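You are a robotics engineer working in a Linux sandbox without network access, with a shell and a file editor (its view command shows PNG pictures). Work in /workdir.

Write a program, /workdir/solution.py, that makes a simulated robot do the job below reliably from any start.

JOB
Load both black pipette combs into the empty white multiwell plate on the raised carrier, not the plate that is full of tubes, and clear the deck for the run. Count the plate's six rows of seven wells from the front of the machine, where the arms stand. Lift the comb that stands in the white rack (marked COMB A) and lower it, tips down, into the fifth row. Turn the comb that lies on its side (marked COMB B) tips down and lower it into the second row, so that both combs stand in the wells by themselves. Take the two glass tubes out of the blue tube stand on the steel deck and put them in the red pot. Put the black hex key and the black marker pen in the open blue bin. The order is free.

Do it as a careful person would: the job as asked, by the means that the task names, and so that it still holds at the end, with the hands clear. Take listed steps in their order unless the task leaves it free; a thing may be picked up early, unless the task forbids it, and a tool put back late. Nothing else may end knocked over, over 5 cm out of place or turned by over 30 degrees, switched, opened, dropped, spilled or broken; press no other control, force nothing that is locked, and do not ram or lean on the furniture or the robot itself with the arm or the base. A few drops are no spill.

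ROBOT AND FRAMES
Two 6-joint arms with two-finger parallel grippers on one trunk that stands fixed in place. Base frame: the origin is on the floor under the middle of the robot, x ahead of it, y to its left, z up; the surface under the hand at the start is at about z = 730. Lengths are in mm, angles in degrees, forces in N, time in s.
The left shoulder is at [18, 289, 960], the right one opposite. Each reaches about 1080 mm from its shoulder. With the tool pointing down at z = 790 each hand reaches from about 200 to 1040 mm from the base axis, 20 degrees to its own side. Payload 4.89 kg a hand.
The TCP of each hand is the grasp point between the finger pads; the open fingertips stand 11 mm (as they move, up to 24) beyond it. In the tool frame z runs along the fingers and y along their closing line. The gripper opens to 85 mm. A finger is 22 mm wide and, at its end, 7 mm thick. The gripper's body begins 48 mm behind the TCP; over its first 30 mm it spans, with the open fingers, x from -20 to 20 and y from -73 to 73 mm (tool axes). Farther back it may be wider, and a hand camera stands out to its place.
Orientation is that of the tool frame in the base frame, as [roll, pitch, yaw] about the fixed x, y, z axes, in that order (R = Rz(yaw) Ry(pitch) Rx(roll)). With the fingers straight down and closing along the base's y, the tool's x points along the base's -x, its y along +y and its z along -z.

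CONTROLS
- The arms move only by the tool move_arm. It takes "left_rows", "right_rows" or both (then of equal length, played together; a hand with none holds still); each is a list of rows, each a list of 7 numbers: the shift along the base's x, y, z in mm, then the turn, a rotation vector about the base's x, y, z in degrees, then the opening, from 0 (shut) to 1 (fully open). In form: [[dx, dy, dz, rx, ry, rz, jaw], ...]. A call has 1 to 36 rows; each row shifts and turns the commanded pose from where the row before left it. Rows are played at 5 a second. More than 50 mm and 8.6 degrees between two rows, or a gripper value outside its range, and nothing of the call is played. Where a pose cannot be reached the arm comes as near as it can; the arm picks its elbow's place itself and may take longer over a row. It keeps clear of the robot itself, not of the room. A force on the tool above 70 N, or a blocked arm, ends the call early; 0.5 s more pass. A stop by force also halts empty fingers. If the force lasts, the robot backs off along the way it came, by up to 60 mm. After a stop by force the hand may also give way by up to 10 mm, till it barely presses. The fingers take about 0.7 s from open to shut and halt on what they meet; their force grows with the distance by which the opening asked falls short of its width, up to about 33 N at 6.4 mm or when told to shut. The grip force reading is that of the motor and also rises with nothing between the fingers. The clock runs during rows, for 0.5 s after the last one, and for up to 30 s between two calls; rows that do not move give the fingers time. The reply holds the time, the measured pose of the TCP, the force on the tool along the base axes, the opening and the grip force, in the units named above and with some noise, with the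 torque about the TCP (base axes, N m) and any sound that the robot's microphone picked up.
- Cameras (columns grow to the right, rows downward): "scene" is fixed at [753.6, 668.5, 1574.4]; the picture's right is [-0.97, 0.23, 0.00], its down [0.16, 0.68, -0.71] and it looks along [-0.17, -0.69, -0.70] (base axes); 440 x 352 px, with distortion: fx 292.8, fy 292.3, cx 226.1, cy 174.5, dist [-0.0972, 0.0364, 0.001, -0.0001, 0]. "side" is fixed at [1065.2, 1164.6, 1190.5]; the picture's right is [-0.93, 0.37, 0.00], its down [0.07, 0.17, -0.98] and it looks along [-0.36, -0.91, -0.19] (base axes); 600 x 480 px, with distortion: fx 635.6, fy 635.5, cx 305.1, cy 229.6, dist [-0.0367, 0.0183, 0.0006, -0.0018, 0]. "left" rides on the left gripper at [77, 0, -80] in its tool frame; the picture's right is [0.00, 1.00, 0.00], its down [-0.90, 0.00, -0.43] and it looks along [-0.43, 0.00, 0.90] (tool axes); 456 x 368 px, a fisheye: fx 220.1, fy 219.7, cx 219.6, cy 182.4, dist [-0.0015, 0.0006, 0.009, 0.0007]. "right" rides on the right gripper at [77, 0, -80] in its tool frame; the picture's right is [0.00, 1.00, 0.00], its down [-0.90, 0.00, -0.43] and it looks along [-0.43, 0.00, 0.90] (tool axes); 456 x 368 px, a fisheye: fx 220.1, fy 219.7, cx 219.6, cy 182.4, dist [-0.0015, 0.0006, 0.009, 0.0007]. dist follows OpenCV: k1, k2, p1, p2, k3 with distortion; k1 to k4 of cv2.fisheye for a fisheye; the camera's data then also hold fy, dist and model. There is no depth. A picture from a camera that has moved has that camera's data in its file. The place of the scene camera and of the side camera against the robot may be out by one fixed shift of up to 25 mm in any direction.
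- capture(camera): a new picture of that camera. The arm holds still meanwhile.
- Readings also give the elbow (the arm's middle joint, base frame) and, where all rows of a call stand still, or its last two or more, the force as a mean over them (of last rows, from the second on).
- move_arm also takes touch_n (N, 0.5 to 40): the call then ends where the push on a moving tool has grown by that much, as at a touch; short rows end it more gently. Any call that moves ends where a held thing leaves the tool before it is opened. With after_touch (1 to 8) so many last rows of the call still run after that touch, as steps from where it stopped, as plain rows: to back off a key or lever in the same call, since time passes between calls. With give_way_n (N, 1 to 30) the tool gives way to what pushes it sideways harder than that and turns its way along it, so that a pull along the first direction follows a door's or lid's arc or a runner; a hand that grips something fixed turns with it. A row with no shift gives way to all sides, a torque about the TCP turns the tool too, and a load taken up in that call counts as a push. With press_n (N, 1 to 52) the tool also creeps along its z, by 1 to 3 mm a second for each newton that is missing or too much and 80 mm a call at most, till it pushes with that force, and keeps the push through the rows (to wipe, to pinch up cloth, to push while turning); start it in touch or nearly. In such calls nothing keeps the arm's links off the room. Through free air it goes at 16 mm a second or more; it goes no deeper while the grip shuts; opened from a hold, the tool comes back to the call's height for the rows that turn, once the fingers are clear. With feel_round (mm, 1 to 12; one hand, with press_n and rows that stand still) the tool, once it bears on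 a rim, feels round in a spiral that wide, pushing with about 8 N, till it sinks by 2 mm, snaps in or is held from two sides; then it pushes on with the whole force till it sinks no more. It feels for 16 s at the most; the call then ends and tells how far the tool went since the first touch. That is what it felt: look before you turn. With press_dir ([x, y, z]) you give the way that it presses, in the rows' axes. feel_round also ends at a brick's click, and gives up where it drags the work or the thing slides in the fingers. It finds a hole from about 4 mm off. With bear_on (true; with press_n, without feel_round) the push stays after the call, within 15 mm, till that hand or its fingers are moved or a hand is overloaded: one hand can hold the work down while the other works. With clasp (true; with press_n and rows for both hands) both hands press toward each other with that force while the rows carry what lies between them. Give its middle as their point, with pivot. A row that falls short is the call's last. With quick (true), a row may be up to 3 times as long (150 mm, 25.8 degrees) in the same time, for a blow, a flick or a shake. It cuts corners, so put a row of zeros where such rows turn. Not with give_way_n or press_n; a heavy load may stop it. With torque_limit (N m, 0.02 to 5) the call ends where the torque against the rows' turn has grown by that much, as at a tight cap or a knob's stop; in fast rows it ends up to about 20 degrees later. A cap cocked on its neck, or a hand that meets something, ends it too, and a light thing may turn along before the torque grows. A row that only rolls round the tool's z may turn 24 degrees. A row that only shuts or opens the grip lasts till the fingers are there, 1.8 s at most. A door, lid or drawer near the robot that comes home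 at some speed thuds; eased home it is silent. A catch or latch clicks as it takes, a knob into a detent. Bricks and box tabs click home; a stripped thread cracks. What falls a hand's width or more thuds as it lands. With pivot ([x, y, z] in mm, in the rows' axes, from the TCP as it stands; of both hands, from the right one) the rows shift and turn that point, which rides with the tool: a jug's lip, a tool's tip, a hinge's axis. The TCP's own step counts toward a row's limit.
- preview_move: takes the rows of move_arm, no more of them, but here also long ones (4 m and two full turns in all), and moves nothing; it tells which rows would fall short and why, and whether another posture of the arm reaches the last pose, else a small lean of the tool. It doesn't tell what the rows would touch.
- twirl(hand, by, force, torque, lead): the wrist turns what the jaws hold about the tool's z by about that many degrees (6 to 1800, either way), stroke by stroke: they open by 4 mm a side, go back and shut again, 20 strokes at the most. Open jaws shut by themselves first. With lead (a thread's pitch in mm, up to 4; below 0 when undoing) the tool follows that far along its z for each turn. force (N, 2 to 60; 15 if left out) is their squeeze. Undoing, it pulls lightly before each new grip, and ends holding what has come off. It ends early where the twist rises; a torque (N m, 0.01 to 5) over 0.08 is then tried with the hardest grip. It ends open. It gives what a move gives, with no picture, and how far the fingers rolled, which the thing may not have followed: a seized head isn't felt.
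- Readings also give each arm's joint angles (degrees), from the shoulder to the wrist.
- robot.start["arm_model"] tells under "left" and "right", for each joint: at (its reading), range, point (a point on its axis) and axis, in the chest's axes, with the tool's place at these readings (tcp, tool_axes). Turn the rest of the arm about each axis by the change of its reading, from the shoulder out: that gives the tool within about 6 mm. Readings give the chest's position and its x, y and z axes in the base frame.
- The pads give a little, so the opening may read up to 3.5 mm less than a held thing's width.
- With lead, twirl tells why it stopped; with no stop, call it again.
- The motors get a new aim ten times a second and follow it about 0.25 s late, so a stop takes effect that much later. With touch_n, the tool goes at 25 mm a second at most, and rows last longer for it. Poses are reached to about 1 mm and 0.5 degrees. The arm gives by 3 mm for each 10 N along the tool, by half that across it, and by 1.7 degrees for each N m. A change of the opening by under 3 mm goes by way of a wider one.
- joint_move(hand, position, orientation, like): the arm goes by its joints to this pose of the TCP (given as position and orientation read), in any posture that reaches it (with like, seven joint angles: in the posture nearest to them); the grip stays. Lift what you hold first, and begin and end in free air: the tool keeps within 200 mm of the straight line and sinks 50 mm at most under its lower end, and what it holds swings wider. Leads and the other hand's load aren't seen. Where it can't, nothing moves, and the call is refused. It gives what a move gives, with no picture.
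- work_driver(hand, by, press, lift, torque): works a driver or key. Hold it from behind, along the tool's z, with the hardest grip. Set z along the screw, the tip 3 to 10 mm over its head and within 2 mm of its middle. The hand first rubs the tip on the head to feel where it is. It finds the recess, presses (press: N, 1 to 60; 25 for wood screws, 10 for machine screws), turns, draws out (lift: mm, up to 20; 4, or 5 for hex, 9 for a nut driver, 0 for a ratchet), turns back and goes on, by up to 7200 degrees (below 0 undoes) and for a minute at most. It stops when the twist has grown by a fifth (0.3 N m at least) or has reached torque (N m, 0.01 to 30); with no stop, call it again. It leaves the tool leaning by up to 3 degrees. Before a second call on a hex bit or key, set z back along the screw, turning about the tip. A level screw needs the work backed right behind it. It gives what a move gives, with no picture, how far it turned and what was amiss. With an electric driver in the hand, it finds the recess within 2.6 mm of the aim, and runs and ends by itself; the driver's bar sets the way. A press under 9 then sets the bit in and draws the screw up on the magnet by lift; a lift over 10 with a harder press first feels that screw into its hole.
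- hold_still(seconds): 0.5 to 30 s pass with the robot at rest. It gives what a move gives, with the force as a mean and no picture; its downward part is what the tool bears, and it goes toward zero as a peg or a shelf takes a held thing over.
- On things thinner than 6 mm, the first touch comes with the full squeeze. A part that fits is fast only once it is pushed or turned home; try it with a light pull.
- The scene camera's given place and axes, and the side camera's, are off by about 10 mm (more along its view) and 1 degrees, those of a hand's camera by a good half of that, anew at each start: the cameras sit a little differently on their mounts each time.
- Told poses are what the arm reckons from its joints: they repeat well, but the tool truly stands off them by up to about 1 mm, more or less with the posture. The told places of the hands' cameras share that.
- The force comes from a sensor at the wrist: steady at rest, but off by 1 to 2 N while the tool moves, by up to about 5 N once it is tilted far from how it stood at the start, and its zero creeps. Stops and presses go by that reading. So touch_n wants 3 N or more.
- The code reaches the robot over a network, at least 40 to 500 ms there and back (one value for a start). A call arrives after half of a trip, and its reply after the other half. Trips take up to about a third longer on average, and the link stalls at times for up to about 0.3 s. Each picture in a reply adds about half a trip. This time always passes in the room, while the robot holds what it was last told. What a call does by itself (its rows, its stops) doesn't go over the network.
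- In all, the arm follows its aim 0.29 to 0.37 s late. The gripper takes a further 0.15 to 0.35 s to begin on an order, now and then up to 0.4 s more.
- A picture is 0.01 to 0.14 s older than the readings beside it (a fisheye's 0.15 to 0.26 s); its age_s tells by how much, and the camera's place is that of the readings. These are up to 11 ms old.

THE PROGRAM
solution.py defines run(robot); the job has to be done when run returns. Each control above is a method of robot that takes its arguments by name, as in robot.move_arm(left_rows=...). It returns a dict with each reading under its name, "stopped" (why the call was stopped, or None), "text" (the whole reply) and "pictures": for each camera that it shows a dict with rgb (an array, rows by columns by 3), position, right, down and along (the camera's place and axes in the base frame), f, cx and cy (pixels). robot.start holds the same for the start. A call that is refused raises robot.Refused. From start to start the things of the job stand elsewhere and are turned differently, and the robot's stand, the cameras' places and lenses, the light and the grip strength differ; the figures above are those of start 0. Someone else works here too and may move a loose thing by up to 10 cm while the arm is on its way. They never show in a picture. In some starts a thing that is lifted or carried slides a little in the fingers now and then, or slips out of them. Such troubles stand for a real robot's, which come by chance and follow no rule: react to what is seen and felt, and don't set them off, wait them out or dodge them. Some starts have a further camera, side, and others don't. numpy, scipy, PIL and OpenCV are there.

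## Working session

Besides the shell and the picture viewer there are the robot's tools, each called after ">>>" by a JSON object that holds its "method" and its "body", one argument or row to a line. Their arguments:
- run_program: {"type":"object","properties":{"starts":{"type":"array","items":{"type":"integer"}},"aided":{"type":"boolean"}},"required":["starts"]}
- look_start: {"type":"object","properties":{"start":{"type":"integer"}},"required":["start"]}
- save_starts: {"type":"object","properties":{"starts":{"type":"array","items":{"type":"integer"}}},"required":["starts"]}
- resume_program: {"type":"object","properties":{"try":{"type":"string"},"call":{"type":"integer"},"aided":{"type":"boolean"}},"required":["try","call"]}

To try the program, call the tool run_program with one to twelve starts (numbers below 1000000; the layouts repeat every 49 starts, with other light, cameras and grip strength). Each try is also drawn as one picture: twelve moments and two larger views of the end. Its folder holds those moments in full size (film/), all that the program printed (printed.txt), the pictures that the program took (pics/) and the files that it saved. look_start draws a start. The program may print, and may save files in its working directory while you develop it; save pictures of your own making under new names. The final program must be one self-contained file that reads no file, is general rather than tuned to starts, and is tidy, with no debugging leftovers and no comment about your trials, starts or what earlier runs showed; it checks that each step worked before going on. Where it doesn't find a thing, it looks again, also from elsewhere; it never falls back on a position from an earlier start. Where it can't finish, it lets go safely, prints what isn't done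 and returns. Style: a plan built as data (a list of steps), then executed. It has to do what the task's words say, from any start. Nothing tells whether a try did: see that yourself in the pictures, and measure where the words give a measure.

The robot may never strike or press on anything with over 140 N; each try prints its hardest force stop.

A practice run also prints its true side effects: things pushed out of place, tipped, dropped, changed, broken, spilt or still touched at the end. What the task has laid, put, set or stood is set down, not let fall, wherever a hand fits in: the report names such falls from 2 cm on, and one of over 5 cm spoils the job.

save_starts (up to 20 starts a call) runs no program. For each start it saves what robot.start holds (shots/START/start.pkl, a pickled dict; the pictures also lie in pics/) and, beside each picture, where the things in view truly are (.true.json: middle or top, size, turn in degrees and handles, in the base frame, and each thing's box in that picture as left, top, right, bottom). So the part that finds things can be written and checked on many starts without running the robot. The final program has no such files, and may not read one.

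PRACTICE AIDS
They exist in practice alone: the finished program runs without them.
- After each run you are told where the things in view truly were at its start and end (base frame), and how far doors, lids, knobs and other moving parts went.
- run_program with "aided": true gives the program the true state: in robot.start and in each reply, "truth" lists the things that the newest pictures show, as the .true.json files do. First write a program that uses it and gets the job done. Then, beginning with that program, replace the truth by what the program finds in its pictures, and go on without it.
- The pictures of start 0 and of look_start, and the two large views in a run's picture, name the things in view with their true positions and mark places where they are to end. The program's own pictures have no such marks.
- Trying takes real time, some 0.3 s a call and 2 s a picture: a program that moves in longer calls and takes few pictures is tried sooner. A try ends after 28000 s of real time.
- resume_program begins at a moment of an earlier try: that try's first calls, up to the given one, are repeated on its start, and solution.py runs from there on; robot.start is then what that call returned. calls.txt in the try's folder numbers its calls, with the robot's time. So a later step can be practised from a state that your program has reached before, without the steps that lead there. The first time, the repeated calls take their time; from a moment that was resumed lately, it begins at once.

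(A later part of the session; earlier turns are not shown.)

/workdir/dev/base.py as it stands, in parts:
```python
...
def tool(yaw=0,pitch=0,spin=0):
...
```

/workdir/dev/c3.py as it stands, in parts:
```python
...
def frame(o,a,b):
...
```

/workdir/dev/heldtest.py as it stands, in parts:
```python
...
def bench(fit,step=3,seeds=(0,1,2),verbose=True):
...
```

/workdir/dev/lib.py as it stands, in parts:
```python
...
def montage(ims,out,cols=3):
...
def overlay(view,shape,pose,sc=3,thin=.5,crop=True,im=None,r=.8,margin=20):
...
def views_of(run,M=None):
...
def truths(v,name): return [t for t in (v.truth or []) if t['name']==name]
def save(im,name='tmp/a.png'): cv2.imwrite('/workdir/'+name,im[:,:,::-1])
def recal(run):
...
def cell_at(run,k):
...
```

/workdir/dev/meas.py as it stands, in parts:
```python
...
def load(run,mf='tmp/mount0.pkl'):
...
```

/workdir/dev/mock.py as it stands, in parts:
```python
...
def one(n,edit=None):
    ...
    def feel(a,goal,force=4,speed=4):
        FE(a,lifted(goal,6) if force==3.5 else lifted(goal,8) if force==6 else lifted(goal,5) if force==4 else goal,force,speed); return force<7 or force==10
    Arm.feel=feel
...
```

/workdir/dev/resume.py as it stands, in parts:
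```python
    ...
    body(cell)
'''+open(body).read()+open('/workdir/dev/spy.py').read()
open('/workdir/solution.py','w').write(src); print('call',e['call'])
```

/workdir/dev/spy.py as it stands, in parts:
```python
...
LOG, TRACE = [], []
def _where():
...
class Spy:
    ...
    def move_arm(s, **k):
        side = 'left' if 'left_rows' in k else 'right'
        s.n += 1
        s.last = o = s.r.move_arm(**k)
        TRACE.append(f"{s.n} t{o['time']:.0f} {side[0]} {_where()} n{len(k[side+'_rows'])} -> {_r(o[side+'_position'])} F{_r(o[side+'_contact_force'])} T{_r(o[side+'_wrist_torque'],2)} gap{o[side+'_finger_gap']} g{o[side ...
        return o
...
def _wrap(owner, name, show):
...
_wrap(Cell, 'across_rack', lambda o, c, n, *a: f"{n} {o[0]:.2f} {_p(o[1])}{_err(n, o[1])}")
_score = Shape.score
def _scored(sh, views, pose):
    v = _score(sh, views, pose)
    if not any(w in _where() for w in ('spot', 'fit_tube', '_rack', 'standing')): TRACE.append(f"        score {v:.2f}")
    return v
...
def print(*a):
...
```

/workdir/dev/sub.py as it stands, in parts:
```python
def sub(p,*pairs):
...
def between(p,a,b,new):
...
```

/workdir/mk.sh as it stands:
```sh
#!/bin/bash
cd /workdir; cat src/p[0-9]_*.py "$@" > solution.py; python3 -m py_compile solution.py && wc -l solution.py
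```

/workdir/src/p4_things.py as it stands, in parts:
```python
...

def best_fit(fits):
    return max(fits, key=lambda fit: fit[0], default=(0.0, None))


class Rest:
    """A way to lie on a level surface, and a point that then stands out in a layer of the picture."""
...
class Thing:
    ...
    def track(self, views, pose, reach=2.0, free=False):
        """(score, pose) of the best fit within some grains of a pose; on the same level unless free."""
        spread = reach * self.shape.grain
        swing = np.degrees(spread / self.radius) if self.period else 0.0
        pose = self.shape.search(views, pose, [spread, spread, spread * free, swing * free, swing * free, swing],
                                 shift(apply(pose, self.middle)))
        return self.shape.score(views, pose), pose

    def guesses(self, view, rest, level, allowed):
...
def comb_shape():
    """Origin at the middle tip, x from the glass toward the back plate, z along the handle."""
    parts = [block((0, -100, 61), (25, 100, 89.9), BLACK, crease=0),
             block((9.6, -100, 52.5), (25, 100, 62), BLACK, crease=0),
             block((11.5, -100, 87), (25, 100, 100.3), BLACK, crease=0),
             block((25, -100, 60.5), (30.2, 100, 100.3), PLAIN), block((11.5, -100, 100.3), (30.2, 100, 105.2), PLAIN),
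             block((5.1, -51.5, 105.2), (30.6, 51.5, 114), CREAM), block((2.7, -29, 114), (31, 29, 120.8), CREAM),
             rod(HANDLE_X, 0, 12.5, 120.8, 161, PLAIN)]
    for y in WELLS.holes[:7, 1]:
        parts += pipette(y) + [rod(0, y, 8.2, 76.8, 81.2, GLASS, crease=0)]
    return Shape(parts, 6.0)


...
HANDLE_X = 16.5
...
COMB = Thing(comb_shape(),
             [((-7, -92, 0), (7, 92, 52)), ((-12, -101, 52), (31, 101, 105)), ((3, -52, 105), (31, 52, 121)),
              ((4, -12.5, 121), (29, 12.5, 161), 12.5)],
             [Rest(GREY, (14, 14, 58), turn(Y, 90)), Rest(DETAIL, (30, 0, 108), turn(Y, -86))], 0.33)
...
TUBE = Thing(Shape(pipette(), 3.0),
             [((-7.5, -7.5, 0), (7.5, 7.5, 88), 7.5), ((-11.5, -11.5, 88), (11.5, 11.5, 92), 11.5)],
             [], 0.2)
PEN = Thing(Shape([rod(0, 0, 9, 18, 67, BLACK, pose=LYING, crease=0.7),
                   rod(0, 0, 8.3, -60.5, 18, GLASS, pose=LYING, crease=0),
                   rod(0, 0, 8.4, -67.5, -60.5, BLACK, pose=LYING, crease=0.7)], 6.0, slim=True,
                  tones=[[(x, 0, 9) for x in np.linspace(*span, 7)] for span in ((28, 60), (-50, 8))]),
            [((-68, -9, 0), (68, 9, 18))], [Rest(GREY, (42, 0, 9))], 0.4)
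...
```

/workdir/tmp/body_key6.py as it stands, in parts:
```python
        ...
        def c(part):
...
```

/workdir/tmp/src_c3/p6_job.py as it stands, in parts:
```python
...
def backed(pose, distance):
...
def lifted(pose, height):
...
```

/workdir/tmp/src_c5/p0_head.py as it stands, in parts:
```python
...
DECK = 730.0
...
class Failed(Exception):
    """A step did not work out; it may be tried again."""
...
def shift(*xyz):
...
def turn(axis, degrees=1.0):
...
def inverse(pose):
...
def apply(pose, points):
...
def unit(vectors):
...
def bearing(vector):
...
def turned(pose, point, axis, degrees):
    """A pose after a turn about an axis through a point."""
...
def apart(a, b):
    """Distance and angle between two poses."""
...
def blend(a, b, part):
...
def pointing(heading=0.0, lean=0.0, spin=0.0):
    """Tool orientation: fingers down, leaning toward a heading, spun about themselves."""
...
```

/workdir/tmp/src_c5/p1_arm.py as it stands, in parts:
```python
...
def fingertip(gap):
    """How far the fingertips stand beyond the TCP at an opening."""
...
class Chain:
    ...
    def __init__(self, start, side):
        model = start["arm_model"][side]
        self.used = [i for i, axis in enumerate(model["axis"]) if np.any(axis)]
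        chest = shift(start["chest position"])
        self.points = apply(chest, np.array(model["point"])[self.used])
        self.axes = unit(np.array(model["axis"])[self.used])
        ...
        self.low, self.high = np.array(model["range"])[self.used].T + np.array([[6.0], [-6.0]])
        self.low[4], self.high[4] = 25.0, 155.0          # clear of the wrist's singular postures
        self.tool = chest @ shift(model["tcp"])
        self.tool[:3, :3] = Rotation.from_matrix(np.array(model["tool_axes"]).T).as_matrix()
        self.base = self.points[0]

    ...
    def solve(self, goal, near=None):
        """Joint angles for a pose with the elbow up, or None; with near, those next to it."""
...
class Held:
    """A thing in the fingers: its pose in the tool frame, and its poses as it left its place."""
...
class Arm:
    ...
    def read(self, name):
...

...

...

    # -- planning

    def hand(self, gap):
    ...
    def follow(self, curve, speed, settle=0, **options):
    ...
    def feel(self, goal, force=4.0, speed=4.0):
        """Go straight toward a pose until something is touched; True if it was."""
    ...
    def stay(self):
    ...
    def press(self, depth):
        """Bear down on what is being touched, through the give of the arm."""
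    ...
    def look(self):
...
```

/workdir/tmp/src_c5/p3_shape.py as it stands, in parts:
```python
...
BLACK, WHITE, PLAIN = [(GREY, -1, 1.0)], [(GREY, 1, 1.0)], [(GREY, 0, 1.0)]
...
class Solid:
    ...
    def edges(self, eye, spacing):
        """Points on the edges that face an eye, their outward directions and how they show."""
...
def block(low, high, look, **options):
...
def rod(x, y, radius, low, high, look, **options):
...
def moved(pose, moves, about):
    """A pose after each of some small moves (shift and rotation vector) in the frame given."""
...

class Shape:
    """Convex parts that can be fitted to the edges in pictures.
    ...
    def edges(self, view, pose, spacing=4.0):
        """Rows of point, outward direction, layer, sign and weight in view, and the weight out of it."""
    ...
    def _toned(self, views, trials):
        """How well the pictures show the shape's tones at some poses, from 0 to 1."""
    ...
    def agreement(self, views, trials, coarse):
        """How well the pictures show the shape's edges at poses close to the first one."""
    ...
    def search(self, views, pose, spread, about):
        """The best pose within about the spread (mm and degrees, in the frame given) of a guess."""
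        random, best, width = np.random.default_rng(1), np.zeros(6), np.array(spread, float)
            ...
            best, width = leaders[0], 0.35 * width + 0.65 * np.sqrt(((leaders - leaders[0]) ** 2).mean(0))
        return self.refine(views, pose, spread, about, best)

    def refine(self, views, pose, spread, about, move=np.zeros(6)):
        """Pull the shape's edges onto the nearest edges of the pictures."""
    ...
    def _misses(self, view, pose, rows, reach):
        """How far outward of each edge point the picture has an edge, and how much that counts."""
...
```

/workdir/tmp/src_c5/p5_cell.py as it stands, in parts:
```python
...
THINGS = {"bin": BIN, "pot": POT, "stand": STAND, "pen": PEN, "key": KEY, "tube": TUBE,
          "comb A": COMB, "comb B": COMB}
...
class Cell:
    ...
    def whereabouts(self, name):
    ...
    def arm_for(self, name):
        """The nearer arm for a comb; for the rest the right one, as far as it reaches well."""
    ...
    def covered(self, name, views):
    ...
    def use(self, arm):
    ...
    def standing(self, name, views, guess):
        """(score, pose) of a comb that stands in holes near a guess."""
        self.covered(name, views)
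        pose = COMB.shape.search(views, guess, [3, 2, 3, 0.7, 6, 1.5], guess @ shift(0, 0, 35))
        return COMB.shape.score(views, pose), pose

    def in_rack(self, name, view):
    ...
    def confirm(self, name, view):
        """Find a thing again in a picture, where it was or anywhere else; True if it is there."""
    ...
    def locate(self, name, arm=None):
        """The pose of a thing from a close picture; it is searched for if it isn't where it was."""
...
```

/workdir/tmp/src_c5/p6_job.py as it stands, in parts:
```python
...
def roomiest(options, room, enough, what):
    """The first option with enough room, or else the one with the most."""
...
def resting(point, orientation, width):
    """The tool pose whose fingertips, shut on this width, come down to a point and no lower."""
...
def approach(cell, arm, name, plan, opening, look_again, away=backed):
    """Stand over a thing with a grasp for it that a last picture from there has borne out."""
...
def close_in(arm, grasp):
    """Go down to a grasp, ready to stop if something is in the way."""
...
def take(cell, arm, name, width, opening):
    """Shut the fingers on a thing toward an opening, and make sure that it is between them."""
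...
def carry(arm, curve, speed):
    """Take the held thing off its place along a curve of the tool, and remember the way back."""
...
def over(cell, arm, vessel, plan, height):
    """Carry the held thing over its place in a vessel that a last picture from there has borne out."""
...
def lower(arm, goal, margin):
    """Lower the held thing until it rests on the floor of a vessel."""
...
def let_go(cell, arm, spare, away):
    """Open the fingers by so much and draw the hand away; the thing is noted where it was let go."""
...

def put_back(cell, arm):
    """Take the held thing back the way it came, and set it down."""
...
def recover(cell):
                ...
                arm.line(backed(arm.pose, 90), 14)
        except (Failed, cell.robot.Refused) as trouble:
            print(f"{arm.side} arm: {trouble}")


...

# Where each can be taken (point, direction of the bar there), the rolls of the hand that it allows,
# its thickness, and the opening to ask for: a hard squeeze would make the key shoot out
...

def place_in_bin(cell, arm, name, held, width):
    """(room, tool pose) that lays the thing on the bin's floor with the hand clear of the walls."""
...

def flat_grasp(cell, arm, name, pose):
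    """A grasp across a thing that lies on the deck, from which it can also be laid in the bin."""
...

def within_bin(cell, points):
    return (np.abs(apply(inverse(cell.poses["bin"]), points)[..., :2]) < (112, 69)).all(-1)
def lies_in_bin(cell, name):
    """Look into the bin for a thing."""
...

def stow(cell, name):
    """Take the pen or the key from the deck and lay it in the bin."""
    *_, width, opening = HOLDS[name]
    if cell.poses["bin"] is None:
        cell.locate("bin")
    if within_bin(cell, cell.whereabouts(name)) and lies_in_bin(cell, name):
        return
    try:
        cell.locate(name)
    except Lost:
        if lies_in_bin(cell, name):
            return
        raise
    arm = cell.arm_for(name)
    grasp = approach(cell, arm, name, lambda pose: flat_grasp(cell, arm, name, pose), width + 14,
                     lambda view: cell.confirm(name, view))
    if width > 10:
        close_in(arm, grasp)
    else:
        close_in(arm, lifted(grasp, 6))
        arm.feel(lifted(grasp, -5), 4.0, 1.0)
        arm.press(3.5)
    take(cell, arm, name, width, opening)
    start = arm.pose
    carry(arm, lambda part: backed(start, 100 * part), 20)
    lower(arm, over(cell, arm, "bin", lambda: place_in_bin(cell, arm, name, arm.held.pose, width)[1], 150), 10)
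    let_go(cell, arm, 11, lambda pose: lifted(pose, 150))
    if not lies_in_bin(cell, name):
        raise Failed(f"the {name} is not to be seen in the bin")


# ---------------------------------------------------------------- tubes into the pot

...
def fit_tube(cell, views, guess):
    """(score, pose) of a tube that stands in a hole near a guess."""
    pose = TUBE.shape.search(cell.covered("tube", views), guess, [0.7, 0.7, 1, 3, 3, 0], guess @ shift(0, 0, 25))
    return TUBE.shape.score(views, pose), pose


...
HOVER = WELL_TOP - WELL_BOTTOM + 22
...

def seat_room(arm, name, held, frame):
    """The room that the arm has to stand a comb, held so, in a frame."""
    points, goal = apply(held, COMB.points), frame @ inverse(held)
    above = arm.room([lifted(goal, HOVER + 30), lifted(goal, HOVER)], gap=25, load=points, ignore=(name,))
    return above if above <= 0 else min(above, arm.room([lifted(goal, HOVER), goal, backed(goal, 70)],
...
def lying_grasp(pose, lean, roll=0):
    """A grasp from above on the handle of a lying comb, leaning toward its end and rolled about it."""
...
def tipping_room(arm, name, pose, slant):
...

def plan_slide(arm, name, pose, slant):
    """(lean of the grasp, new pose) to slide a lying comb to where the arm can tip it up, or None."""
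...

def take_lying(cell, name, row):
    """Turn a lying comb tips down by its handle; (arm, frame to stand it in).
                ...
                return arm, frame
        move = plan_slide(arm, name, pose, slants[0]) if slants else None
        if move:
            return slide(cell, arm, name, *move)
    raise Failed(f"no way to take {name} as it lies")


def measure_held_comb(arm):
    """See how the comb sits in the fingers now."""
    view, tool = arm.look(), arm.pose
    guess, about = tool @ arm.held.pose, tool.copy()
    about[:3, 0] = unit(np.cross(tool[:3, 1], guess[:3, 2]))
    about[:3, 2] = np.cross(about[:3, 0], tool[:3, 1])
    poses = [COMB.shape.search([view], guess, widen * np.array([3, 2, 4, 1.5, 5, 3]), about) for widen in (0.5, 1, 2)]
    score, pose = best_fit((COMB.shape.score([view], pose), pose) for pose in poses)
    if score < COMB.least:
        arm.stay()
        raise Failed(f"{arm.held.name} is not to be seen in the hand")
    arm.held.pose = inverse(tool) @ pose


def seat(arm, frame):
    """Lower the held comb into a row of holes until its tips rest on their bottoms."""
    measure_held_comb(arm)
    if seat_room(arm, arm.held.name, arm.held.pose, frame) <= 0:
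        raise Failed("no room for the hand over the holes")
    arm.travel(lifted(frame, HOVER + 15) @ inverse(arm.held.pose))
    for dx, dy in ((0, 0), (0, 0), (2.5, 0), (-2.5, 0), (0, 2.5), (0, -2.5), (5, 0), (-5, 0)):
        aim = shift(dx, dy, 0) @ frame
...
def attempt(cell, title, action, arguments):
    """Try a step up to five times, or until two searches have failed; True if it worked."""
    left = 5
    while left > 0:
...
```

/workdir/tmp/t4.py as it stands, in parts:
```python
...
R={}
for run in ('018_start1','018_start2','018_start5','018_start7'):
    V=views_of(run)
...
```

```bash
cd /workdir && python3 - <<'E'
exec(open('dev/sub.py').read())
sub('p4_things.py',
'''             rod(HANDLE_X, 0, 12.5, 120.8, 161, PLAIN)]''','''             block((-0.5, -100, 76.8), (0.5, 100, 81.2), WHITE, crease=0), rod(HANDLE_X, 0, 12.5, 120.8, 161, PLAIN)]''')
between('p6_job.py','def measure_held_comb','def seat(','''def measure_held_comb(arm):
    """See how the comb sits in the fingers now: its handle can slide, swing and spin between the pads."""
    view, held, handle = arm.look(), arm.held.pose, np.array([HANDLE_X, 0, 145])
    pinch = shift(apply(held, handle) * (X + Z)) @ turn(Y, bearing(held[[2, 0], 2]))
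    about = arm.pose @ pinch
    moves = np.array(list(itertools.product((0, -3, 3, -6, 6), [0], (0, 3, 6, *range(-3, -28, -3)),
                                            [0], sorted(range(-15, 16, 3), key=abs), (0, -5, 5))), float)
    trials = moved(about @ turn(Z, bearing(held[:3, 0] @ pinch[:3, :3])) @ shift(-handle), moves, about)
    starts = [0]
    for k in np.argsort(-COMB.shape.agreement([view], trials, 0.4)):
        if len(starts) < 6 and np.abs(moves[starts] - moves[k]).sum(1).min() > 8.5:
            starts.append(k)
    poses = [COMB.shape.search([view], trials[k], [2, 0.4, 2, 0.3, 2, 3], about) for k in starts]
    score, pose = best_fit((COMB.shape.score([view], pose), pose) for pose in poses)
    if score < COMB.least:
        arm.stay()
        raise Failed(f"{arm.held.name} is not to be seen in the hand")
    arm.held.pose = inverse(arm.pose) @ pose


''')
E
cat >> dev/heldtest.py <<'E'
E
python3 - <<'E'
import sys; sys.path.insert(0,'/workdir/dev')
from heldtest import *
st=pickle.load(open('/workdir/shots/0/start.pkl','rb')); print(st['arm_model']['left']['range'],st['arm_model']['right']['range'])
class A: pass
def fit(v,h):
    a=A(); a.look=lambda:v; a.pose=v.tool; a.held=Held('comb A',h,25,[]); a.stay=lambda:None
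    measure_held_comb(a); p=v.tool@a.held.pose; return [(COMB.shape.score([v],p),p)]
bench(fit,1,(0,5))
E
```

```text
[[-170.0, 170.0], [-95.0, 112.0], [0.0, 0.0], [2.0, 164.0], [-66.0, 273.0], [-170.0, 170.0], [-175.0, 175.0]] [[-170.0, 170.0], [-95.0, 112.0], [0.0, 0.0], [2.0, 164.0], [-66.0, 273.0], [-170.0, 170.0], [-175.0, 175.0]]
n 140 bad 0 median [0.41 0.29 0.5  0.   1.89] min score 0.42 max wrong 0.0 min margin 0.42
```

```bash
cd /workdir && cat > tmp/v1.py <<'E'
import sys; sys.path.insert(0,'dev')
from lib import *
V=views_of('018_start2'); ims=[]
for k in (51,57):
    v=V[k]; c=cell_at('018_start2',k); c.covered('pen',[v]); p=c.poses['pen']
    sc,q=PEN.track([v],p); print(sc,PEN.shape._toned([v],q[None]),PEN.shape.score([v],p),apart(p,q))
    rows,unseen=PEN.shape.edges(v,q,3.); m,w=PEN.shape._misses(v,q,rows,2.5); side=np.round(np.arctan2(rows[:,4],rows[:,3])*2/np.pi).astype(int)%4
    print(np.bincount(side,w*np.exp(-.5*(m/1.2)**2),4),np.bincount(side,rows[:,8],4),unseen)
    ims.append(overlay(v,PEN.shape,q,2,crop=False))
montage(ims,'tmp/a.png',2)
E
python3 tmp/v1.py
```

```text
0.27246021532313813 [1.] 0.4761518258145974 (np.float64(3.778813532382231), np.float64(4.122667360055501))
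[4.61 6.87 9.06 8.02] [11.  29.7 15.4 31.2] 0.0
0.5176684471979861 [1.] 0.5199883534042923 (np.float64(0.5814052075418629), np.float64(0.45909152623433974))
[ 6.29 14.1   9.35 20.  ] [11.  29.4 13.7 33.2] 0.0
```

View /workdir/tmp/a.png

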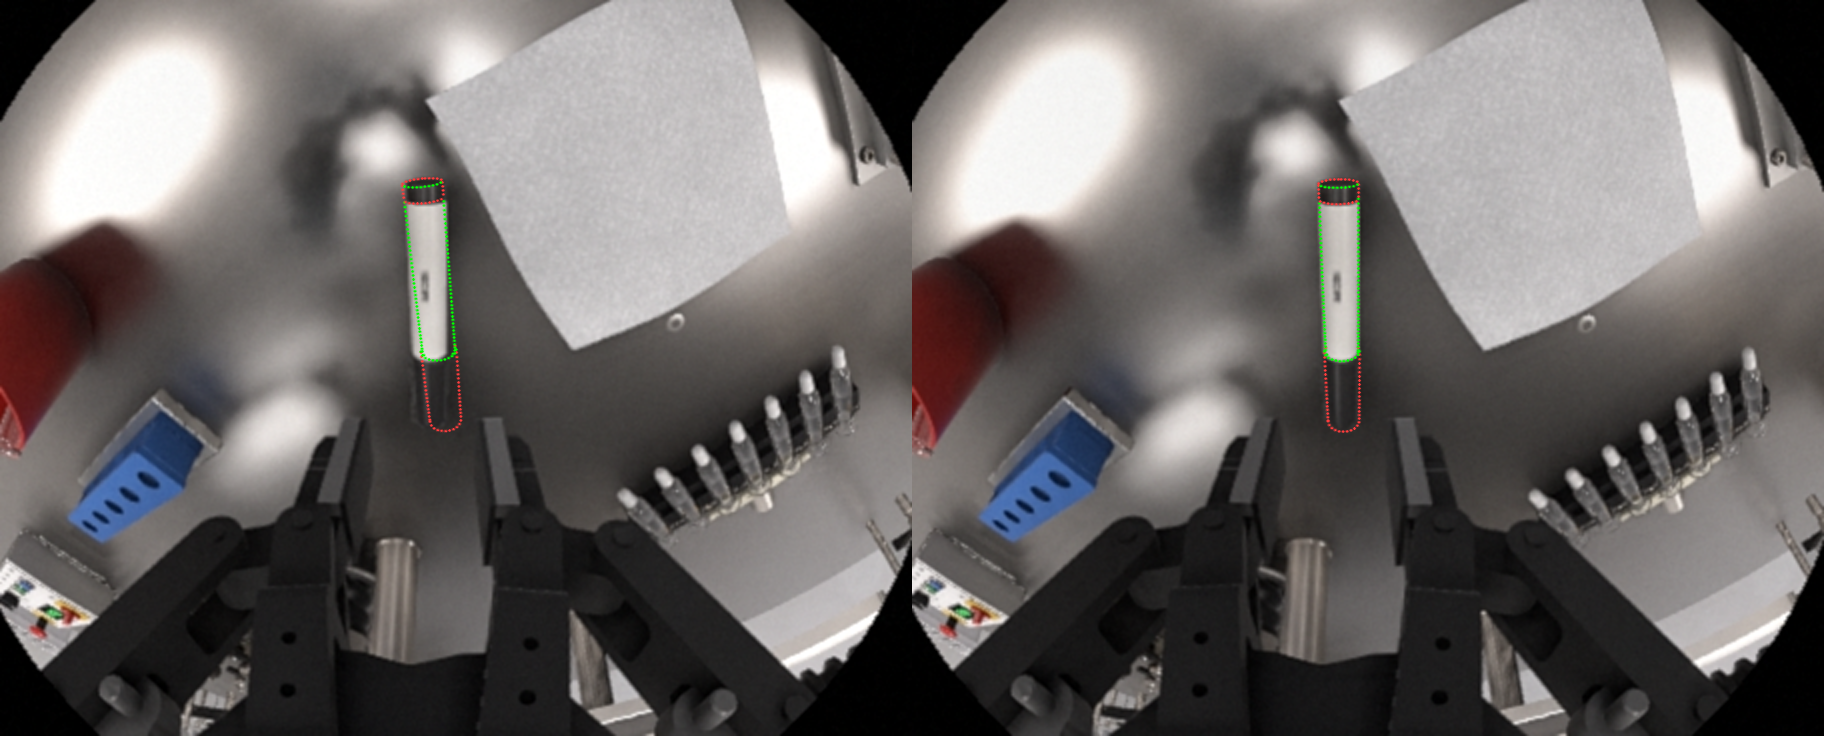

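```bash
cd /workdir && python3 - <<'E'
exec(open('dev/sub.py').read())
sub('p3_shape.py',
'''        """The best pose within about the spread (mm and degrees, in the frame given) of a guess."""''',
'''        """(score, pose) of the best fit within about the spread (mm and degrees, in the frame given) of a guess."""''',
'''        return self.refine(views, pose, spread, about, best)
''','''        poses = [self.refine(views, pose, spread, about, move) for move in (best, np.zeros(6))]
        return best_fit((self.score(views, pose), pose) for pose in poses)
''',
'''class Shape:''','''def best_fit(fits):
    return max(fits, key=lambda fit: fit[0], default=(0.0, None))


class Shape:''')
sub('p4_things.py','''def best_fit(fits):
    return max(fits, key=lambda fit: fit[0], default=(0.0, None))


''','',
'''        pose = self.shape.search(views, pose, [spread, spread, spread * free, swing * free, swing * free, swing],
                                 shift(apply(pose, self.middle)))
        return self.shape.score(views, pose), pose
''','''        return self.shape.search(views, pose, [spread, spread, spread * free, swing * free, swing * free, swing],
                                 shift(apply(pose, self.middle)))
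''')
sub('p5_cell.py','''        self.covered(name, views)
        pose = COMB.shape.search(views, guess, [3, 2, 3, 0.7, 6, 1.5], guess @ shift(0, 0, 35))
        return COMB.shape.score(views, pose), pose
''','''        return COMB.shape.search(self.covered(name, views), guess, [3, 2, 3, 0.7, 6, 1.5], guess @ shift(0, 0, 35))
''')
sub('p1_arm.py','''        self.low[4], self.high[4] = 25.0, 155.0          # clear of the wrist's singular postures
''','''        self.low[2], self.low[4], self.high[4] = 15.0, 25.0, 155.0          # clear of the singular postures
''',
'''    # -- planning
''','''    def farther(self, pose, distance):
        """A pose as much farther from the arm's base."""
        return shift(distance * unit((pose[:3, 3] - self.chain.base) * (X + Y))) @ pose

    # -- planning
''')
sub('p6_job.py',
'''    pose = TUBE.shape.search(cell.covered("tube", views), guess, [0.7, 0.7, 1, 3, 3, 0], guess @ shift(0, 0, 25))
    return TUBE.shape.score(views, pose), pose
''','''    return TUBE.shape.search(cell.covered("tube", views), guess, [0.7, 0.7, 1, 3, 3, 0], guess @ shift(0, 0, 25))
''',
'''    poses = [COMB.shape.search([view], trials[k], [2, 0.4, 2, 0.3, 2, 3], about) for k in starts]
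    score, pose = best_fit((COMB.shape.score([view], pose), pose) for pose in poses)
''','''    score, pose = best_fit(COMB.shape.search([view], trials[k], [2, 0.4, 2, 0.3, 2, 3], about) for k in starts)
''',
'''def put_back(cell, arm):''','''def plan_slide(arm, name, pose, grasps, gap, places):
    """(grasp in the thing's frame, place) to slide a thing over the deck to one of these places."""
    free = dict(gap=gap, ignore=("deck", name))
    grasp = roomiest(grasps, lambda grasp: arm.room([backed(grasp, 100), grasp], **free), gap / 3, f"at the {name}")
    grip = inverse(pose) @ grasp
    load = apply(inverse(grip), THINGS[name].points)
    crowding = max(0.0, 10 - arm.room([grasp], load=load, **free))
    return grip, roomiest(places, lambda there: min(arm.room([grasp, there @ grip], load=load, **free) + crowding,
                                                    arm.room([there @ grip, backed(there @ grip, 110)], **free)),
                          8, f"to slide the {name}")


def slide(cell, arm, there, spare):
    """Slide the held thing over the deck to a new pose, and leave it there."""
    start, goal = arm.pose, there @ inverse(arm.held.pose)
    carry(arm, lambda part: lifted(blend(start, goal, part), min(1.5, 12 * part, 12 - 12 * part)), 10)
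    let_go(cell, arm, spare, lambda pose: backed(pose, 110))


def put_back(cell, arm):''')
between('p6_job.py','# Where each can be taken','def place_in_bin','''class Hold:
    """How to take a thing that lies flat: the points and directions of its bars, its thickness,
    the opening to ask for, and the (lean, roll) of the hand with which it can be lifted or only slid."""

    def __init__(self, bars, width, opening, lifting, sliding):
        self.bars, self.width, self.opening = bars, width, opening
        self.lifting, self.sliding = list(lifting), list(sliding)
        self.gap = width + 9

    def grasps(self, pose, slants):
        """Grasps with the fingertips on the deck, the most upright and central ones first."""
        options = []
        for (rank, (point, along)), flip, (lean, roll) in itertools.product(enumerate(self.bars), (0, 180), slants):
            orientation = pointing(bearing(pose[:3, :3] @ along) + flip, lean) @ turn(X, roll)
            options.append((abs(lean) + 12 * rank + 2.5 * abs(roll),
                            resting(np.r_[apply(pose, point)[:2], DECK + 0.8], orientation, self.width)))
        return [grasp for _, grasp in sorted(options, key=lambda option: option[0])]


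LEANS = (0, 10, -10, 18, -18, 26, -26, 34, -34, 45, -45)
KEY_CORNER = (44.6, 0, 0)
HOLDS = {"pen": Hold([((x, 0, 0), X) for x in (3, 25, -20, 45, -45)], 17.0, 13.0,
                     itertools.product(LEANS[:7], (0, 12, -12)),
                     itertools.product(LEANS, (0, 12, -12, 21, -21, 30, -30))),
         "key": Hold([((x, 0, 0), X) for x in (14, 22, -15, -34)] + [((44.6, 22, 0), Y)], 5.5, 3.5,
                     [(0, 0)], itertools.product(LEANS, [0]))}


''')
between('p6_job.py','def flat_grasp','def within_bin','''def rocking(grasp, key):
    """The tool's curve that rocks an upright pinch toward the key's corner, with the fingertips on the deck."""
    tip = apply(grasp, (0, 0, fingertip(0)))
    axis = np.cross(Z, grasp[:3, 0]) * np.sign(grasp[:3, 0] @ (apply(key, KEY_CORNER) - tip))
    return lambda part: lifted(turned(grasp, tip, axis, 15 * part), 11 * np.sin(np.radians(15 * part)) - 0.5)


def lifting_room(arm, name, pose, grasp):
    way = [backed(grasp, 100), grasp] + [rocking(grasp, pose)(1.0)] * (name == "key")
    return arm.room(way, gap=HOLDS[name].gap, ignore=("deck", name)) - 2.5


def lifting_grasp(cell, arm, name, pose):
    """A grasp across a thing that lies on the deck, from which it can also be laid in the bin."""
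    hold = HOLDS[name]

    def room(grasp):
        here = lifting_room(arm, name, pose, grasp)
        return here if here <= 0 else min(here, 3 * place_in_bin(cell, arm, name, inverse(grasp) @ pose, hold.width)[0])

    return roomiest(hold.grasps(pose, hold.lifting), room, 9, f"at the {name}")


def pinch(cell, arm, name, plan):
    """Shut the fingers on a flat thing while their tips bear on the deck; the pose at which they met it."""
    hold = HOLDS[name]
    grasp = approach(cell, arm, name, plan, hold.gap, lambda view: cell.confirm(name, view))
    close_in(arm, lifted(grasp, 6))
    arm.feel(lifted(grasp, -5), 4.0, 1.0)
    touch = arm.pose
    if touch[2, 3] > grasp[2, 3] + 3.5:
        raise Failed(f"the fingers came down on top of the {name}")
    arm.press(2.5)
    take(cell, arm, name, hold.width, hold.opening)
    return touch


def seat_key(arm, touch):
    """The pads first hold the key by two edges; rocking them rolls it onto its flats, which hold well."""
    across_edges, curve = arm.gap, rocking(touch, arm.pose @ arm.held.pose)
    for _ in range(2):
        arm.follow(curve, 10, settle=2)
        arm.follow(lambda part: curve(1 - part), 10, settle=2)
        if arm.gap < across_edges - 0.4:
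            break


def slide_clear(cell, arm, name):
    """Slide a flat thing away from what keeps the hand from lifting it."""
    hold, pose = HOLDS[name], cell.poses[name]
    steps = sorted(itertools.product(range(-200, 201, 20), repeat=2), key=np.linalg.norm)[1:]
    places = (there for there in (shift(*step, 0) @ pose for step in steps)
              if any(lifting_room(arm, name, there, grasp) > 15 for grasp in hold.grasps(there, [(0, 0)])[:2]))
    grip, there = plan_slide(arm, name, pose, hold.grasps(pose, hold.sliding), hold.gap, places)
    pinch(cell, arm, name, lambda now: now @ grip)
    slide(cell, arm, there, 8)


''')
between('p6_job.py','def stow','# ---------------------------------------------------------------- tubes','''def stow(cell, name):
    """Take the pen or the key from the deck and lay it in the bin."""
    if cell.poses["bin"] is None:
        cell.locate("bin")
    if within_bin(cell, cell.whereabouts(name)) and lies_in_bin(cell, name):
        return
    try:
        cell.locate(name)
    except Lost:
        if lies_in_bin(cell, name):
            return
        raise
    arm, width = cell.use(cell.arm_for(name)), HOLDS[name].width
    try:
        lifting_grasp(cell, arm, name, cell.poses[name])
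    except Failed:
        slide_clear(cell, arm, name)
    touch = pinch(cell, arm, name, lambda pose: lifting_grasp(cell, arm, name, pose))
    if name == "key":
        seat_key(arm, touch)
    start = arm.pose
    carry(arm, lambda part: backed(start, 100 * part), 20)
    lower(arm, over(cell, arm, "bin", lambda: place_in_bin(cell, arm, name, arm.held.pose, width)[1], 150), 10)
    let_go(cell, arm, 11, lambda pose: lifted(pose, 150))
    if not lies_in_bin(cell, name):
        raise Failed(f"the {name} is not to be seen in the bin")


''')
between('p6_job.py','def plan_slide(arm, name, pose, slant)','def take_lying','''def plan_comb_slide(arm, name, pose, slant):
    """A plan to slide a lying comb to where the arm can tip it up, or None."""
    middle = apply(pose, COMB.middle)
    moves = sorted(itertools.product(range(-250, 151, 25), range(-150, 151, 25), range(-180, 180, 15)),
                   key=lambda move: np.hypot(1.3 * move[0], move[1]) + abs(move[2]))
    places = (there for there in (shift(dx, dy, 0) @ turned(pose, middle, Z, swing) for dx, dy, swing in moves)
              if tipping_room(arm, name, arm.farther(there, 12), slant) > 15)
    try:
        return plan_slide(arm, name, pose, [lying_grasp(pose, lean) for lean in (0, 8, 16, 22, 28, -10, -22, -35, -50)],
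                          45, places)
    except Failed:
        return None


''')
sub('p6_job.py','''        move = plan_slide(arm, name, pose, slants[0]) if slants else None
        if move:
            return slide(cell, arm, name, *move)
''','''        move = plan_comb_slide(arm, name, pose, slants[0]) if slants else None
        if move:
            close_in(arm, approach(cell, arm, name, lambda now: now @ move[0], 45,
                                   lambda view: cell.confirm(name, view)))
            take(cell, arm, name, 25, 0)
            return slide(cell, arm, move[1], 20)
''',
'''def seat_room(arm, name, held, frame):
    """The room that the arm has to stand a comb, held so, in a frame."""
    points, goal = apply(held, COMB.points), frame @ inverse(held)
''','''def seat_room(arm, name, held, frame, spare=12):
    """The room that the arm has to stand a comb, held so, in a frame, with some reach to spare."""
    points, goal = apply(held, COMB.points), frame @ inverse(held)
    if arm.chain.solve(arm.farther(lifted(goal, HOVER), spare)) is None:
        return -np.inf
''',
'''    if seat_room(arm, arm.held.name, arm.held.pose, frame) <= 0:''','''    if seat_room(arm, arm.held.name, arm.held.pose, frame, 0) <= 0:''',
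'''    """Try a step up to five times, or until two searches have failed; True if it worked."""
    left = 5''','''    """Try a step up to eight times, or until two searches have failed; True if it worked."""
    left = 8''',
'''        except (Failed, cell.robot.Refused) as trouble:
            print(f"{title}: {trouble}")
            left -= 3 if''','''        except (Failed, cell.robot.Refused, ArithmeticError, ValueError) as trouble:
            print(f"{title}: {trouble}")
            left -= 4 if''')
E
./mk.sh && sed -i "s/FE(a,lifted(goal,6) if force==3.5/FE(a,lifted(goal,6) if force==3.5/" dev/mock.py && (python3 dev/mock.py $(seq 0 2 48) > tmp/m_even.txt 2>&1 &) ; timeout 570 python3 dev/mock.py $(seq 1 2 47) > tmp/m_odd.txt 2>&1; cat tmp/m_even.txt tmp/m_odd.txt | sort -n | cut -c1-230
```

```text
1922 solution.py
0 [ 881. -183.] 420s 133c 50p cpu40  T h0t7 T h0t7 Rkey:0,7 >8 Rpen:0,19 >5 RA:40,49 >85 [ 936. -183.]f0 LB:16,56 >83 [817. 116.]38 LB:16,96 >25 [ 845. -183.]f0 []
1 [ 831. -183.] 433s 133c 50p cpu35  T h0t7 T h0t7 Rkey:0,26 >8 Rpen:0,32 >5 RA:40,40 >85 [ 936. -183.]f0 LB:8,42 >109 [867. 141.]38 LB:16,46 >25 [ 845. -183.]f0 []
2 [ 781. -183.] 438s 137c 50p cpu34  T h0t7 T h0t7 Rkey:0,52 >8 Rpen:10,37 >5 RA:40,55 >85 [ 936. -183.]f0 LB:0,28 >85 [867.  91.]23 LB:16,28 >25 [ 845. -183.]f0 []
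3 [ 881. -233.] 431s 132c 50p cpu38  T h0t7 T h0t7 Rkey:0,10 >8 Rpen:0,108 >5 RA:40,42 >85 [ 936. -183.]f0 LB:22,67 >102 [892. 166.]53 LB:19,40 >26 [ 845. -183.]f0 []
4 [ 881. -183.] 430s 133c 50p cpu34  T h0t7 T h0t7 Rkey:0,64 >8 Rpen:0,59 >5 RA:40,16 >85 [ 936. -183.]f0 LB:16,56 >83 [817. 116.]38 LB:16,96 >25 [ 845. -183.]f0 []
5 [ 881. -183.] 422s 133c 50p cpu34  T h0t7 T h0t7 Rkey:0,57 >8 Rpen:0,116 >5 RA:40,16 >85 [ 936. -183.]f0 LB:16,56 >83 [817. 116.]38 LB:16,96 >25 [ 845. -183.]f0 []
6 [ 781. -133.] 444s 140c 51p cpu27  T h0t7 T h0t7 Rkey:18,36 >69 Rkey:0,75 >8 Rpen:0,28 >5 RA:40,28 >85 [ 936. -183.]f0 LB:0,28 >85 [867.  91.]23 LB:16,28 >25 [ 845. -183.]f0 []
7 [ 781. -183.] 447s 144c 51p cpu26  T h0t7 T h0t7 Rkey:0,9 >69 Rkey:0,69 >8 Rpen:0,70 >5 RA:40,56 >85 [ 936. -183.]f0 LB:0,28 >85 [867.  91.]23 LB:16,28 >25 [ 845. -183.]f0 []
8 [ 831. -233.] 450s 144c 51p cpu28  T h0t7 T h0t7 Rkey:26,25 >36 Rkey:0,30 >8 Rpen:0,59 >5 RA:40,61 >85 [ 936. -183.]f0 LB:8,42 >106 [867. 166.]38 LB:16,39 >25 [ 845. -183.]f0 []
9 [ 831. -133.] 442s 141c 51p cpu28  T h0t7 T h0t7 Rkey:18,14 >17 Rkey:0,31 >8 Rpen:0,103 >5 RA:40,71 >85 [ 936. -183.]f0 LB:0,28 >103 [842. 141.]8 LB:16,44 >25 [ 845. -183.]f0 []
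10 [ 881. -133.] 449s 142c 51p cpu33  T h0t7 T h0t7 Rkey:45,7 >6 Rkey:0,42 >8 Rpen:0,18 >5 RA:40,40 >85 [ 936. -183.]f0 LB:16,56 >83 [817. 116.]38 LB:16,96 >25 [ 845. -183.]f0 []
11 [ 831. -183.] 423s 133c 50p cpu25  T h0t7 T h0t7 Rkey:0,34 >8 Rpen:0,62 >5 RA:40,21 >85 [ 936. -183.]f0 LB:8,42 >109 [867. 141.]38 LB:16,46 >25 [ 845. -183.]f0 []
12 [ 831. -133.] 418s 131c 50p cpu26  T h0t7 T h0t7 Rkey:0,81 >8 Rpen:0,93 >5 RA:40,19 >85 [ 936. -183.]f0 LB:0,28 >103 [842. 141.]8 LB:16,44 >25 [ 845. -183.]f0 []
13 [ 781. -183.] 456s 145c 51p cpu27  T h0t7 T h0t7 Rkey:18,30 >15 Rkey:0,21 >8 Rpen:0,32 >5 RA:40,51 >85 [ 936. -183.]f0 LB:0,28 >85 [867.  91.]23 LB:16,28 >25 [ 845. -183.]f0 []
14 [ 881. -183.] 462s 144c 51p cpu31  T h0t7 T h0t7 Rkey:34,6 >12 Rkey:0,32 >8 Rpen:0,38 >5 RA:40,26 >85 [ 936. -183.]f0 LB:16,56 >83 [817. 116.]38 LB:16,96 >25 [ 845. -183.]f0 []
15 [ 831. -133.] 427s 132c 50p cpu25  T h0t7 T h0t7 Rkey:0,54 >8 Rpen:0,41 >5 RA:40,35 >85 [ 936. -183.]f0 LB:0,28 >103 [842. 141.]8 LB:16,44 >25 [ 845. -183.]f0 []
16 [ 831. -183.] 433s 132c 50p cpu31  T h0t7 T h0t7 Rkey:0,8 >8 Rpen:10,12 >1 RA:40,23 >85 [ 936. -183.]f0 LB:8,42 >109 [867. 141.]38 LB:16,46 >25 [ 845. -183.]f0 []
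17 [ 881. -183.] 436s 133c 50p cpu29  T h0t7 T h0t7 Rkey:0,49 >8 Rpen:0,87 >5 RA:40,27 >85 [ 936. -183.]f0 LB:16,56 >83 [817. 116.]38 LB:16,96 >25 [ 845. -183.]f0 []
18 [ 831. -183.] 424s 132c 50p cpu26  T h0t7 T h0t7 Rkey:0,13 >8 Rpen:0,12 >5 RA:40,55 >85 [ 936. -183.]f0 LB:8,42 >109 [867. 141.]38 LB:16,46 >25 [ 845. -183.]f0 []
19 [ 781. -183.] 427s 134c 50p cpu24  T h0t7 T h0t7 Rkey:0,49 >8 Rpen:0,27 >5 RA:40,72 >85 [ 936. -183.]f0 LB:0,28 >85 [867.  91.]23 LB:16,28 >25 [ 845. -183.]f0 []
20 [ 831. -233.] 458s 146c 51p cpu24  T h0t7 T h0t7 Rkey:26,23 >16 Rkey:0,32 >8 Rpen:0,12 >5 RA:40,73 >85 [ 936. -183.]f0 LB:8,42 >106 [867. 166.]38 LB:16,39 >25 [ 845. -183.]f0 []
21 [ 831. -183.] 419s 131c 50p cpu22  T h0t7 T h0t7 Rkey:0,42 >8 Rpen:0,20 >5 RA:40,17 >85 [ 936. -183.]f0 LB:8,42 >109 [867. 141.]38 LB:16,46 >25 [ 845. -183.]f0 []
22 [ 881. -133.] 428s 132c 50p cpu28  T h0t7 T h0t7 Rkey:0,38 >8 Rpen:0,155 >5 RA:40,50 >85 [ 936. -183.]f0 LB:16,56 >83 [817. 116.]38 LB:16,96 >25 [ 845. -183.]f0 []
23 [ 881. -183.] 441s 133c 50p cpu26  T h0t7 T h0t7 Rkey:0,59 >8 Rpen:0,96 >5 RA:40,25 >85 [ 936. -183.]f0 LB:16,56 >83 [817. 116.]38 LB:16,96 >25 [ 845. -183.]f0 []
24 [ 781. -133.] 416s 131c 50p cpu23  T h0t7 T h0t7 Rkey:0,33 >8 Rpen:0,40 >5 RA:40,57 >85 [ 936. -183.]f0 LB:0,28 >85 [867.  91.]23 LB:16,28 >25 [ 845. -183.]f0 []
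25 [ 831. -233.] 446s 144c 51p cpu26  T h0t7 T h0t7 Rkey:10,11 >23 Rkey:0,42 >8 Rpen:0,53 >5 RA:40,15 >85 [ 936. -183.]f0 LB:8,42 >106 [867. 166.]38 LB:16,39 >25 [ 845. -183.]f0 []
26 [ 831. -183.] 430s 132c 50p cpu24  T h0t7 T h0t7 Rkey:0,32 >8 Rpen:0,19 >5 RA:40,61 >85 [ 936. -183.]f0 LB:8,42 >109 [867. 141.]38 LB:16,46 >25 [ 845. -183.]f0 []
27 [ 881. -233.] 433s 133c 50p cpu24  T h0t7 T h0t7 Rkey:0,59 >8 Rpen:0,117 >5 RA:40,48 >85 [ 936. -183.]f0 LB:22,67 >102 [892. 166.]53 LB:19,40 >26 [ 845. -183.]f0 []
28 [ 831. -233.] 435s 134c 50p cpu25  T h0t7 T h0t7 Rkey:0,45 >8 Rpen:0,19 >5 RA:40,15 >85 [ 936. -183.]f0 LB:8,42 >106 [867. 166.]38 LB:16,39 >25 [ 845. -183.]f0 []
29 [ 831. -183.] 426s 132c 50p cpu24  T h0t7 T h0t7 Rkey:0,37 >8 Rpen:0,82 >5 RA:40,17 >85 [ 936. -183.]f0 LB:8,42 >109 [867. 141.]38 LB:16,46 >25 [ 845. -183.]f0 []
30 [ 781. -233.] 430s 137c 50p cpu23  T h0t7 T h0t7 Rkey:0,38 >8 Rpen:0,65 >5 RA:40,17 >85 [ 936. -183.]f0 LB:0,28 >85 [867.  91.]23 LB:16,28 >25 [ 845. -183.]f0 []
31 [ 831. -133.] 430s 133c 50p cpu24  T h0t7 T h0t7 Rkey:0,55 >8 Rpen:0,62 >5 RA:40,35 >85 [ 936. -183.]f0 LB:0,28 >103 [842. 141.]8 LB:16,44 >25 [ 845. -183.]f0 []
32 [ 881. -183.] 434s 133c 50p cpu28  T h0t7 T h0t7 Rkey:0,79 >8 Rpen:0,50 >5 RA:40,51 >85 [ 936. -183.]f0 LB:16,56 >83 [817. 116.]38 LB:16,96 >25 [ 845. -183.]f0 []
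33 [ 781. -183.] 416s 133c 50p cpu24  T h0t7 T h0t7 Rkey:0,77 >8 Rpen:0,41 >5 RA:40,15 >85 [ 936. -183.]f0 LB:0,28 >85 [867.  91.]23 LB:16,28 >25 [ 845. -183.]f0 []
34 [ 881. -183.] 433s 134c 50p cpu30  T h0t7 T h0t7 Rkey:0,15 >8 Rpen:0,64 >5 RA:40,18 >85 [ 936. -183.]f0 LB:16,56 >83 [817. 116.]38 LB:16,96 >25 [ 845. -183.]f0 []
35 [ 831. -133.] 452s 142c 51p cpu29  T h0t7 T h0t7 Rkey:45,8 >59 Rkey:0,42 >8 Rpen:0,98 >5 RA:40,39 >85 [ 936. -183.]f0 LB:0,28 >103 [842. 141.]8 LB:16,44 >25 [ 845. -183.]f0 []
36 [ 831. -183.] 425s 134c 50p cpu26  T h0t7 T h0t7 Rkey:0,35 >8 Rpen:0,27 >5 RA:40,17 >85 [ 936. -183.]f0 LB:8,42 >109 [867. 141.]38 LB:16,46 >25 [ 845. -183.]f0 []
37 [ 831. -133.] 427s 132c 50p cpu26  T h0t7 T h0t7 Rkey:0,16 >8 Rpen:0,83 >5 RA:40,19 >85 [ 936. -183.]f0 LB:0,28 >103 [842. 141.]8 LB:16,44 >25 [ 845. -183.]f0 []
```

```bash
cd /workdir && sleep 100; cat tmp/m_even.txt tmp/m_odd.txt | sort -n | tail -n +39 | cut -c1-230; pkill -f mock.py; python3 - <<'E'
s=open('/workdir/dev/spy.py').read()
s=s.replace("""+ ''.join(f" {key}={o[key]}" for key in o if 'sound' in key or 'hear' in key))""","""+ ''.join(f" {key}={o[key]}" for key in o if 'sound' in key or 'hear' in key) + ''.join(' !!' + l[:130] for l in o['text'].splitlines() if 'out of reach' in l or 'short' in l))""")
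s=s.replace("if not any(w in _where() for w in ('spot', 'fit_tube', '_rack', 'standing')): TRACE","if False: TRACE")
s=s.replace("_score = Shape.score","_wrap(Cell, 'accept', lambda o, c, n, sc, *a: f'{n} {sc:.2f} {o}')\n_score = Shape.score")
open('/workdir/dev/spy.py','w').write(s)
E
./mk.sh dev/spy.py
```

```text
38 [ 881. -183.] 454s 142c 51p cpu32  T h0t7 T h0t7 Rkey:18,21 >34 Rkey:0,39 >8 Rpen:0,67 >5 RA:40,41 >85 [ 936. -183.]f0 LB:16,56 >83 [817. 116.]38 LB:16,96 >25 [ 845. -183.]f0 []
40 [ 831. -233.] 432s 133c 50p cpu24  T h0t7 T h0t7 Rkey:0,85 >8 Rpen:0,12 >5 RA:40,20 >85 [ 936. -183.]f0 LB:8,42 >106 [867. 166.]38 LB:16,39 >25 [ 845. -183.]f0 []
42 [ 881. -183.] 429s 133c 50p cpu30  T h0t7 T h0t7 Rkey:0,63 >8 Rpen:0,33 >5 RA:40,37 >85 [ 936. -183.]f0 LB:16,56 >83 [817. 116.]38 LB:16,96 >25 [ 845. -183.]f0 []
44 [ 831. -183.] 442s 141c 51p cpu30  T h0t7 T h0t7 Rkey:26,48 >32 Rkey:0,46 >8 Rpen:0,19 >5 RA:40,54 >85 [ 936. -183.]f0 LB:8,42 >109 [867. 141.]38 LB:16,46 >25 [ 845. -183.]f0 []
2012 solution.py
```

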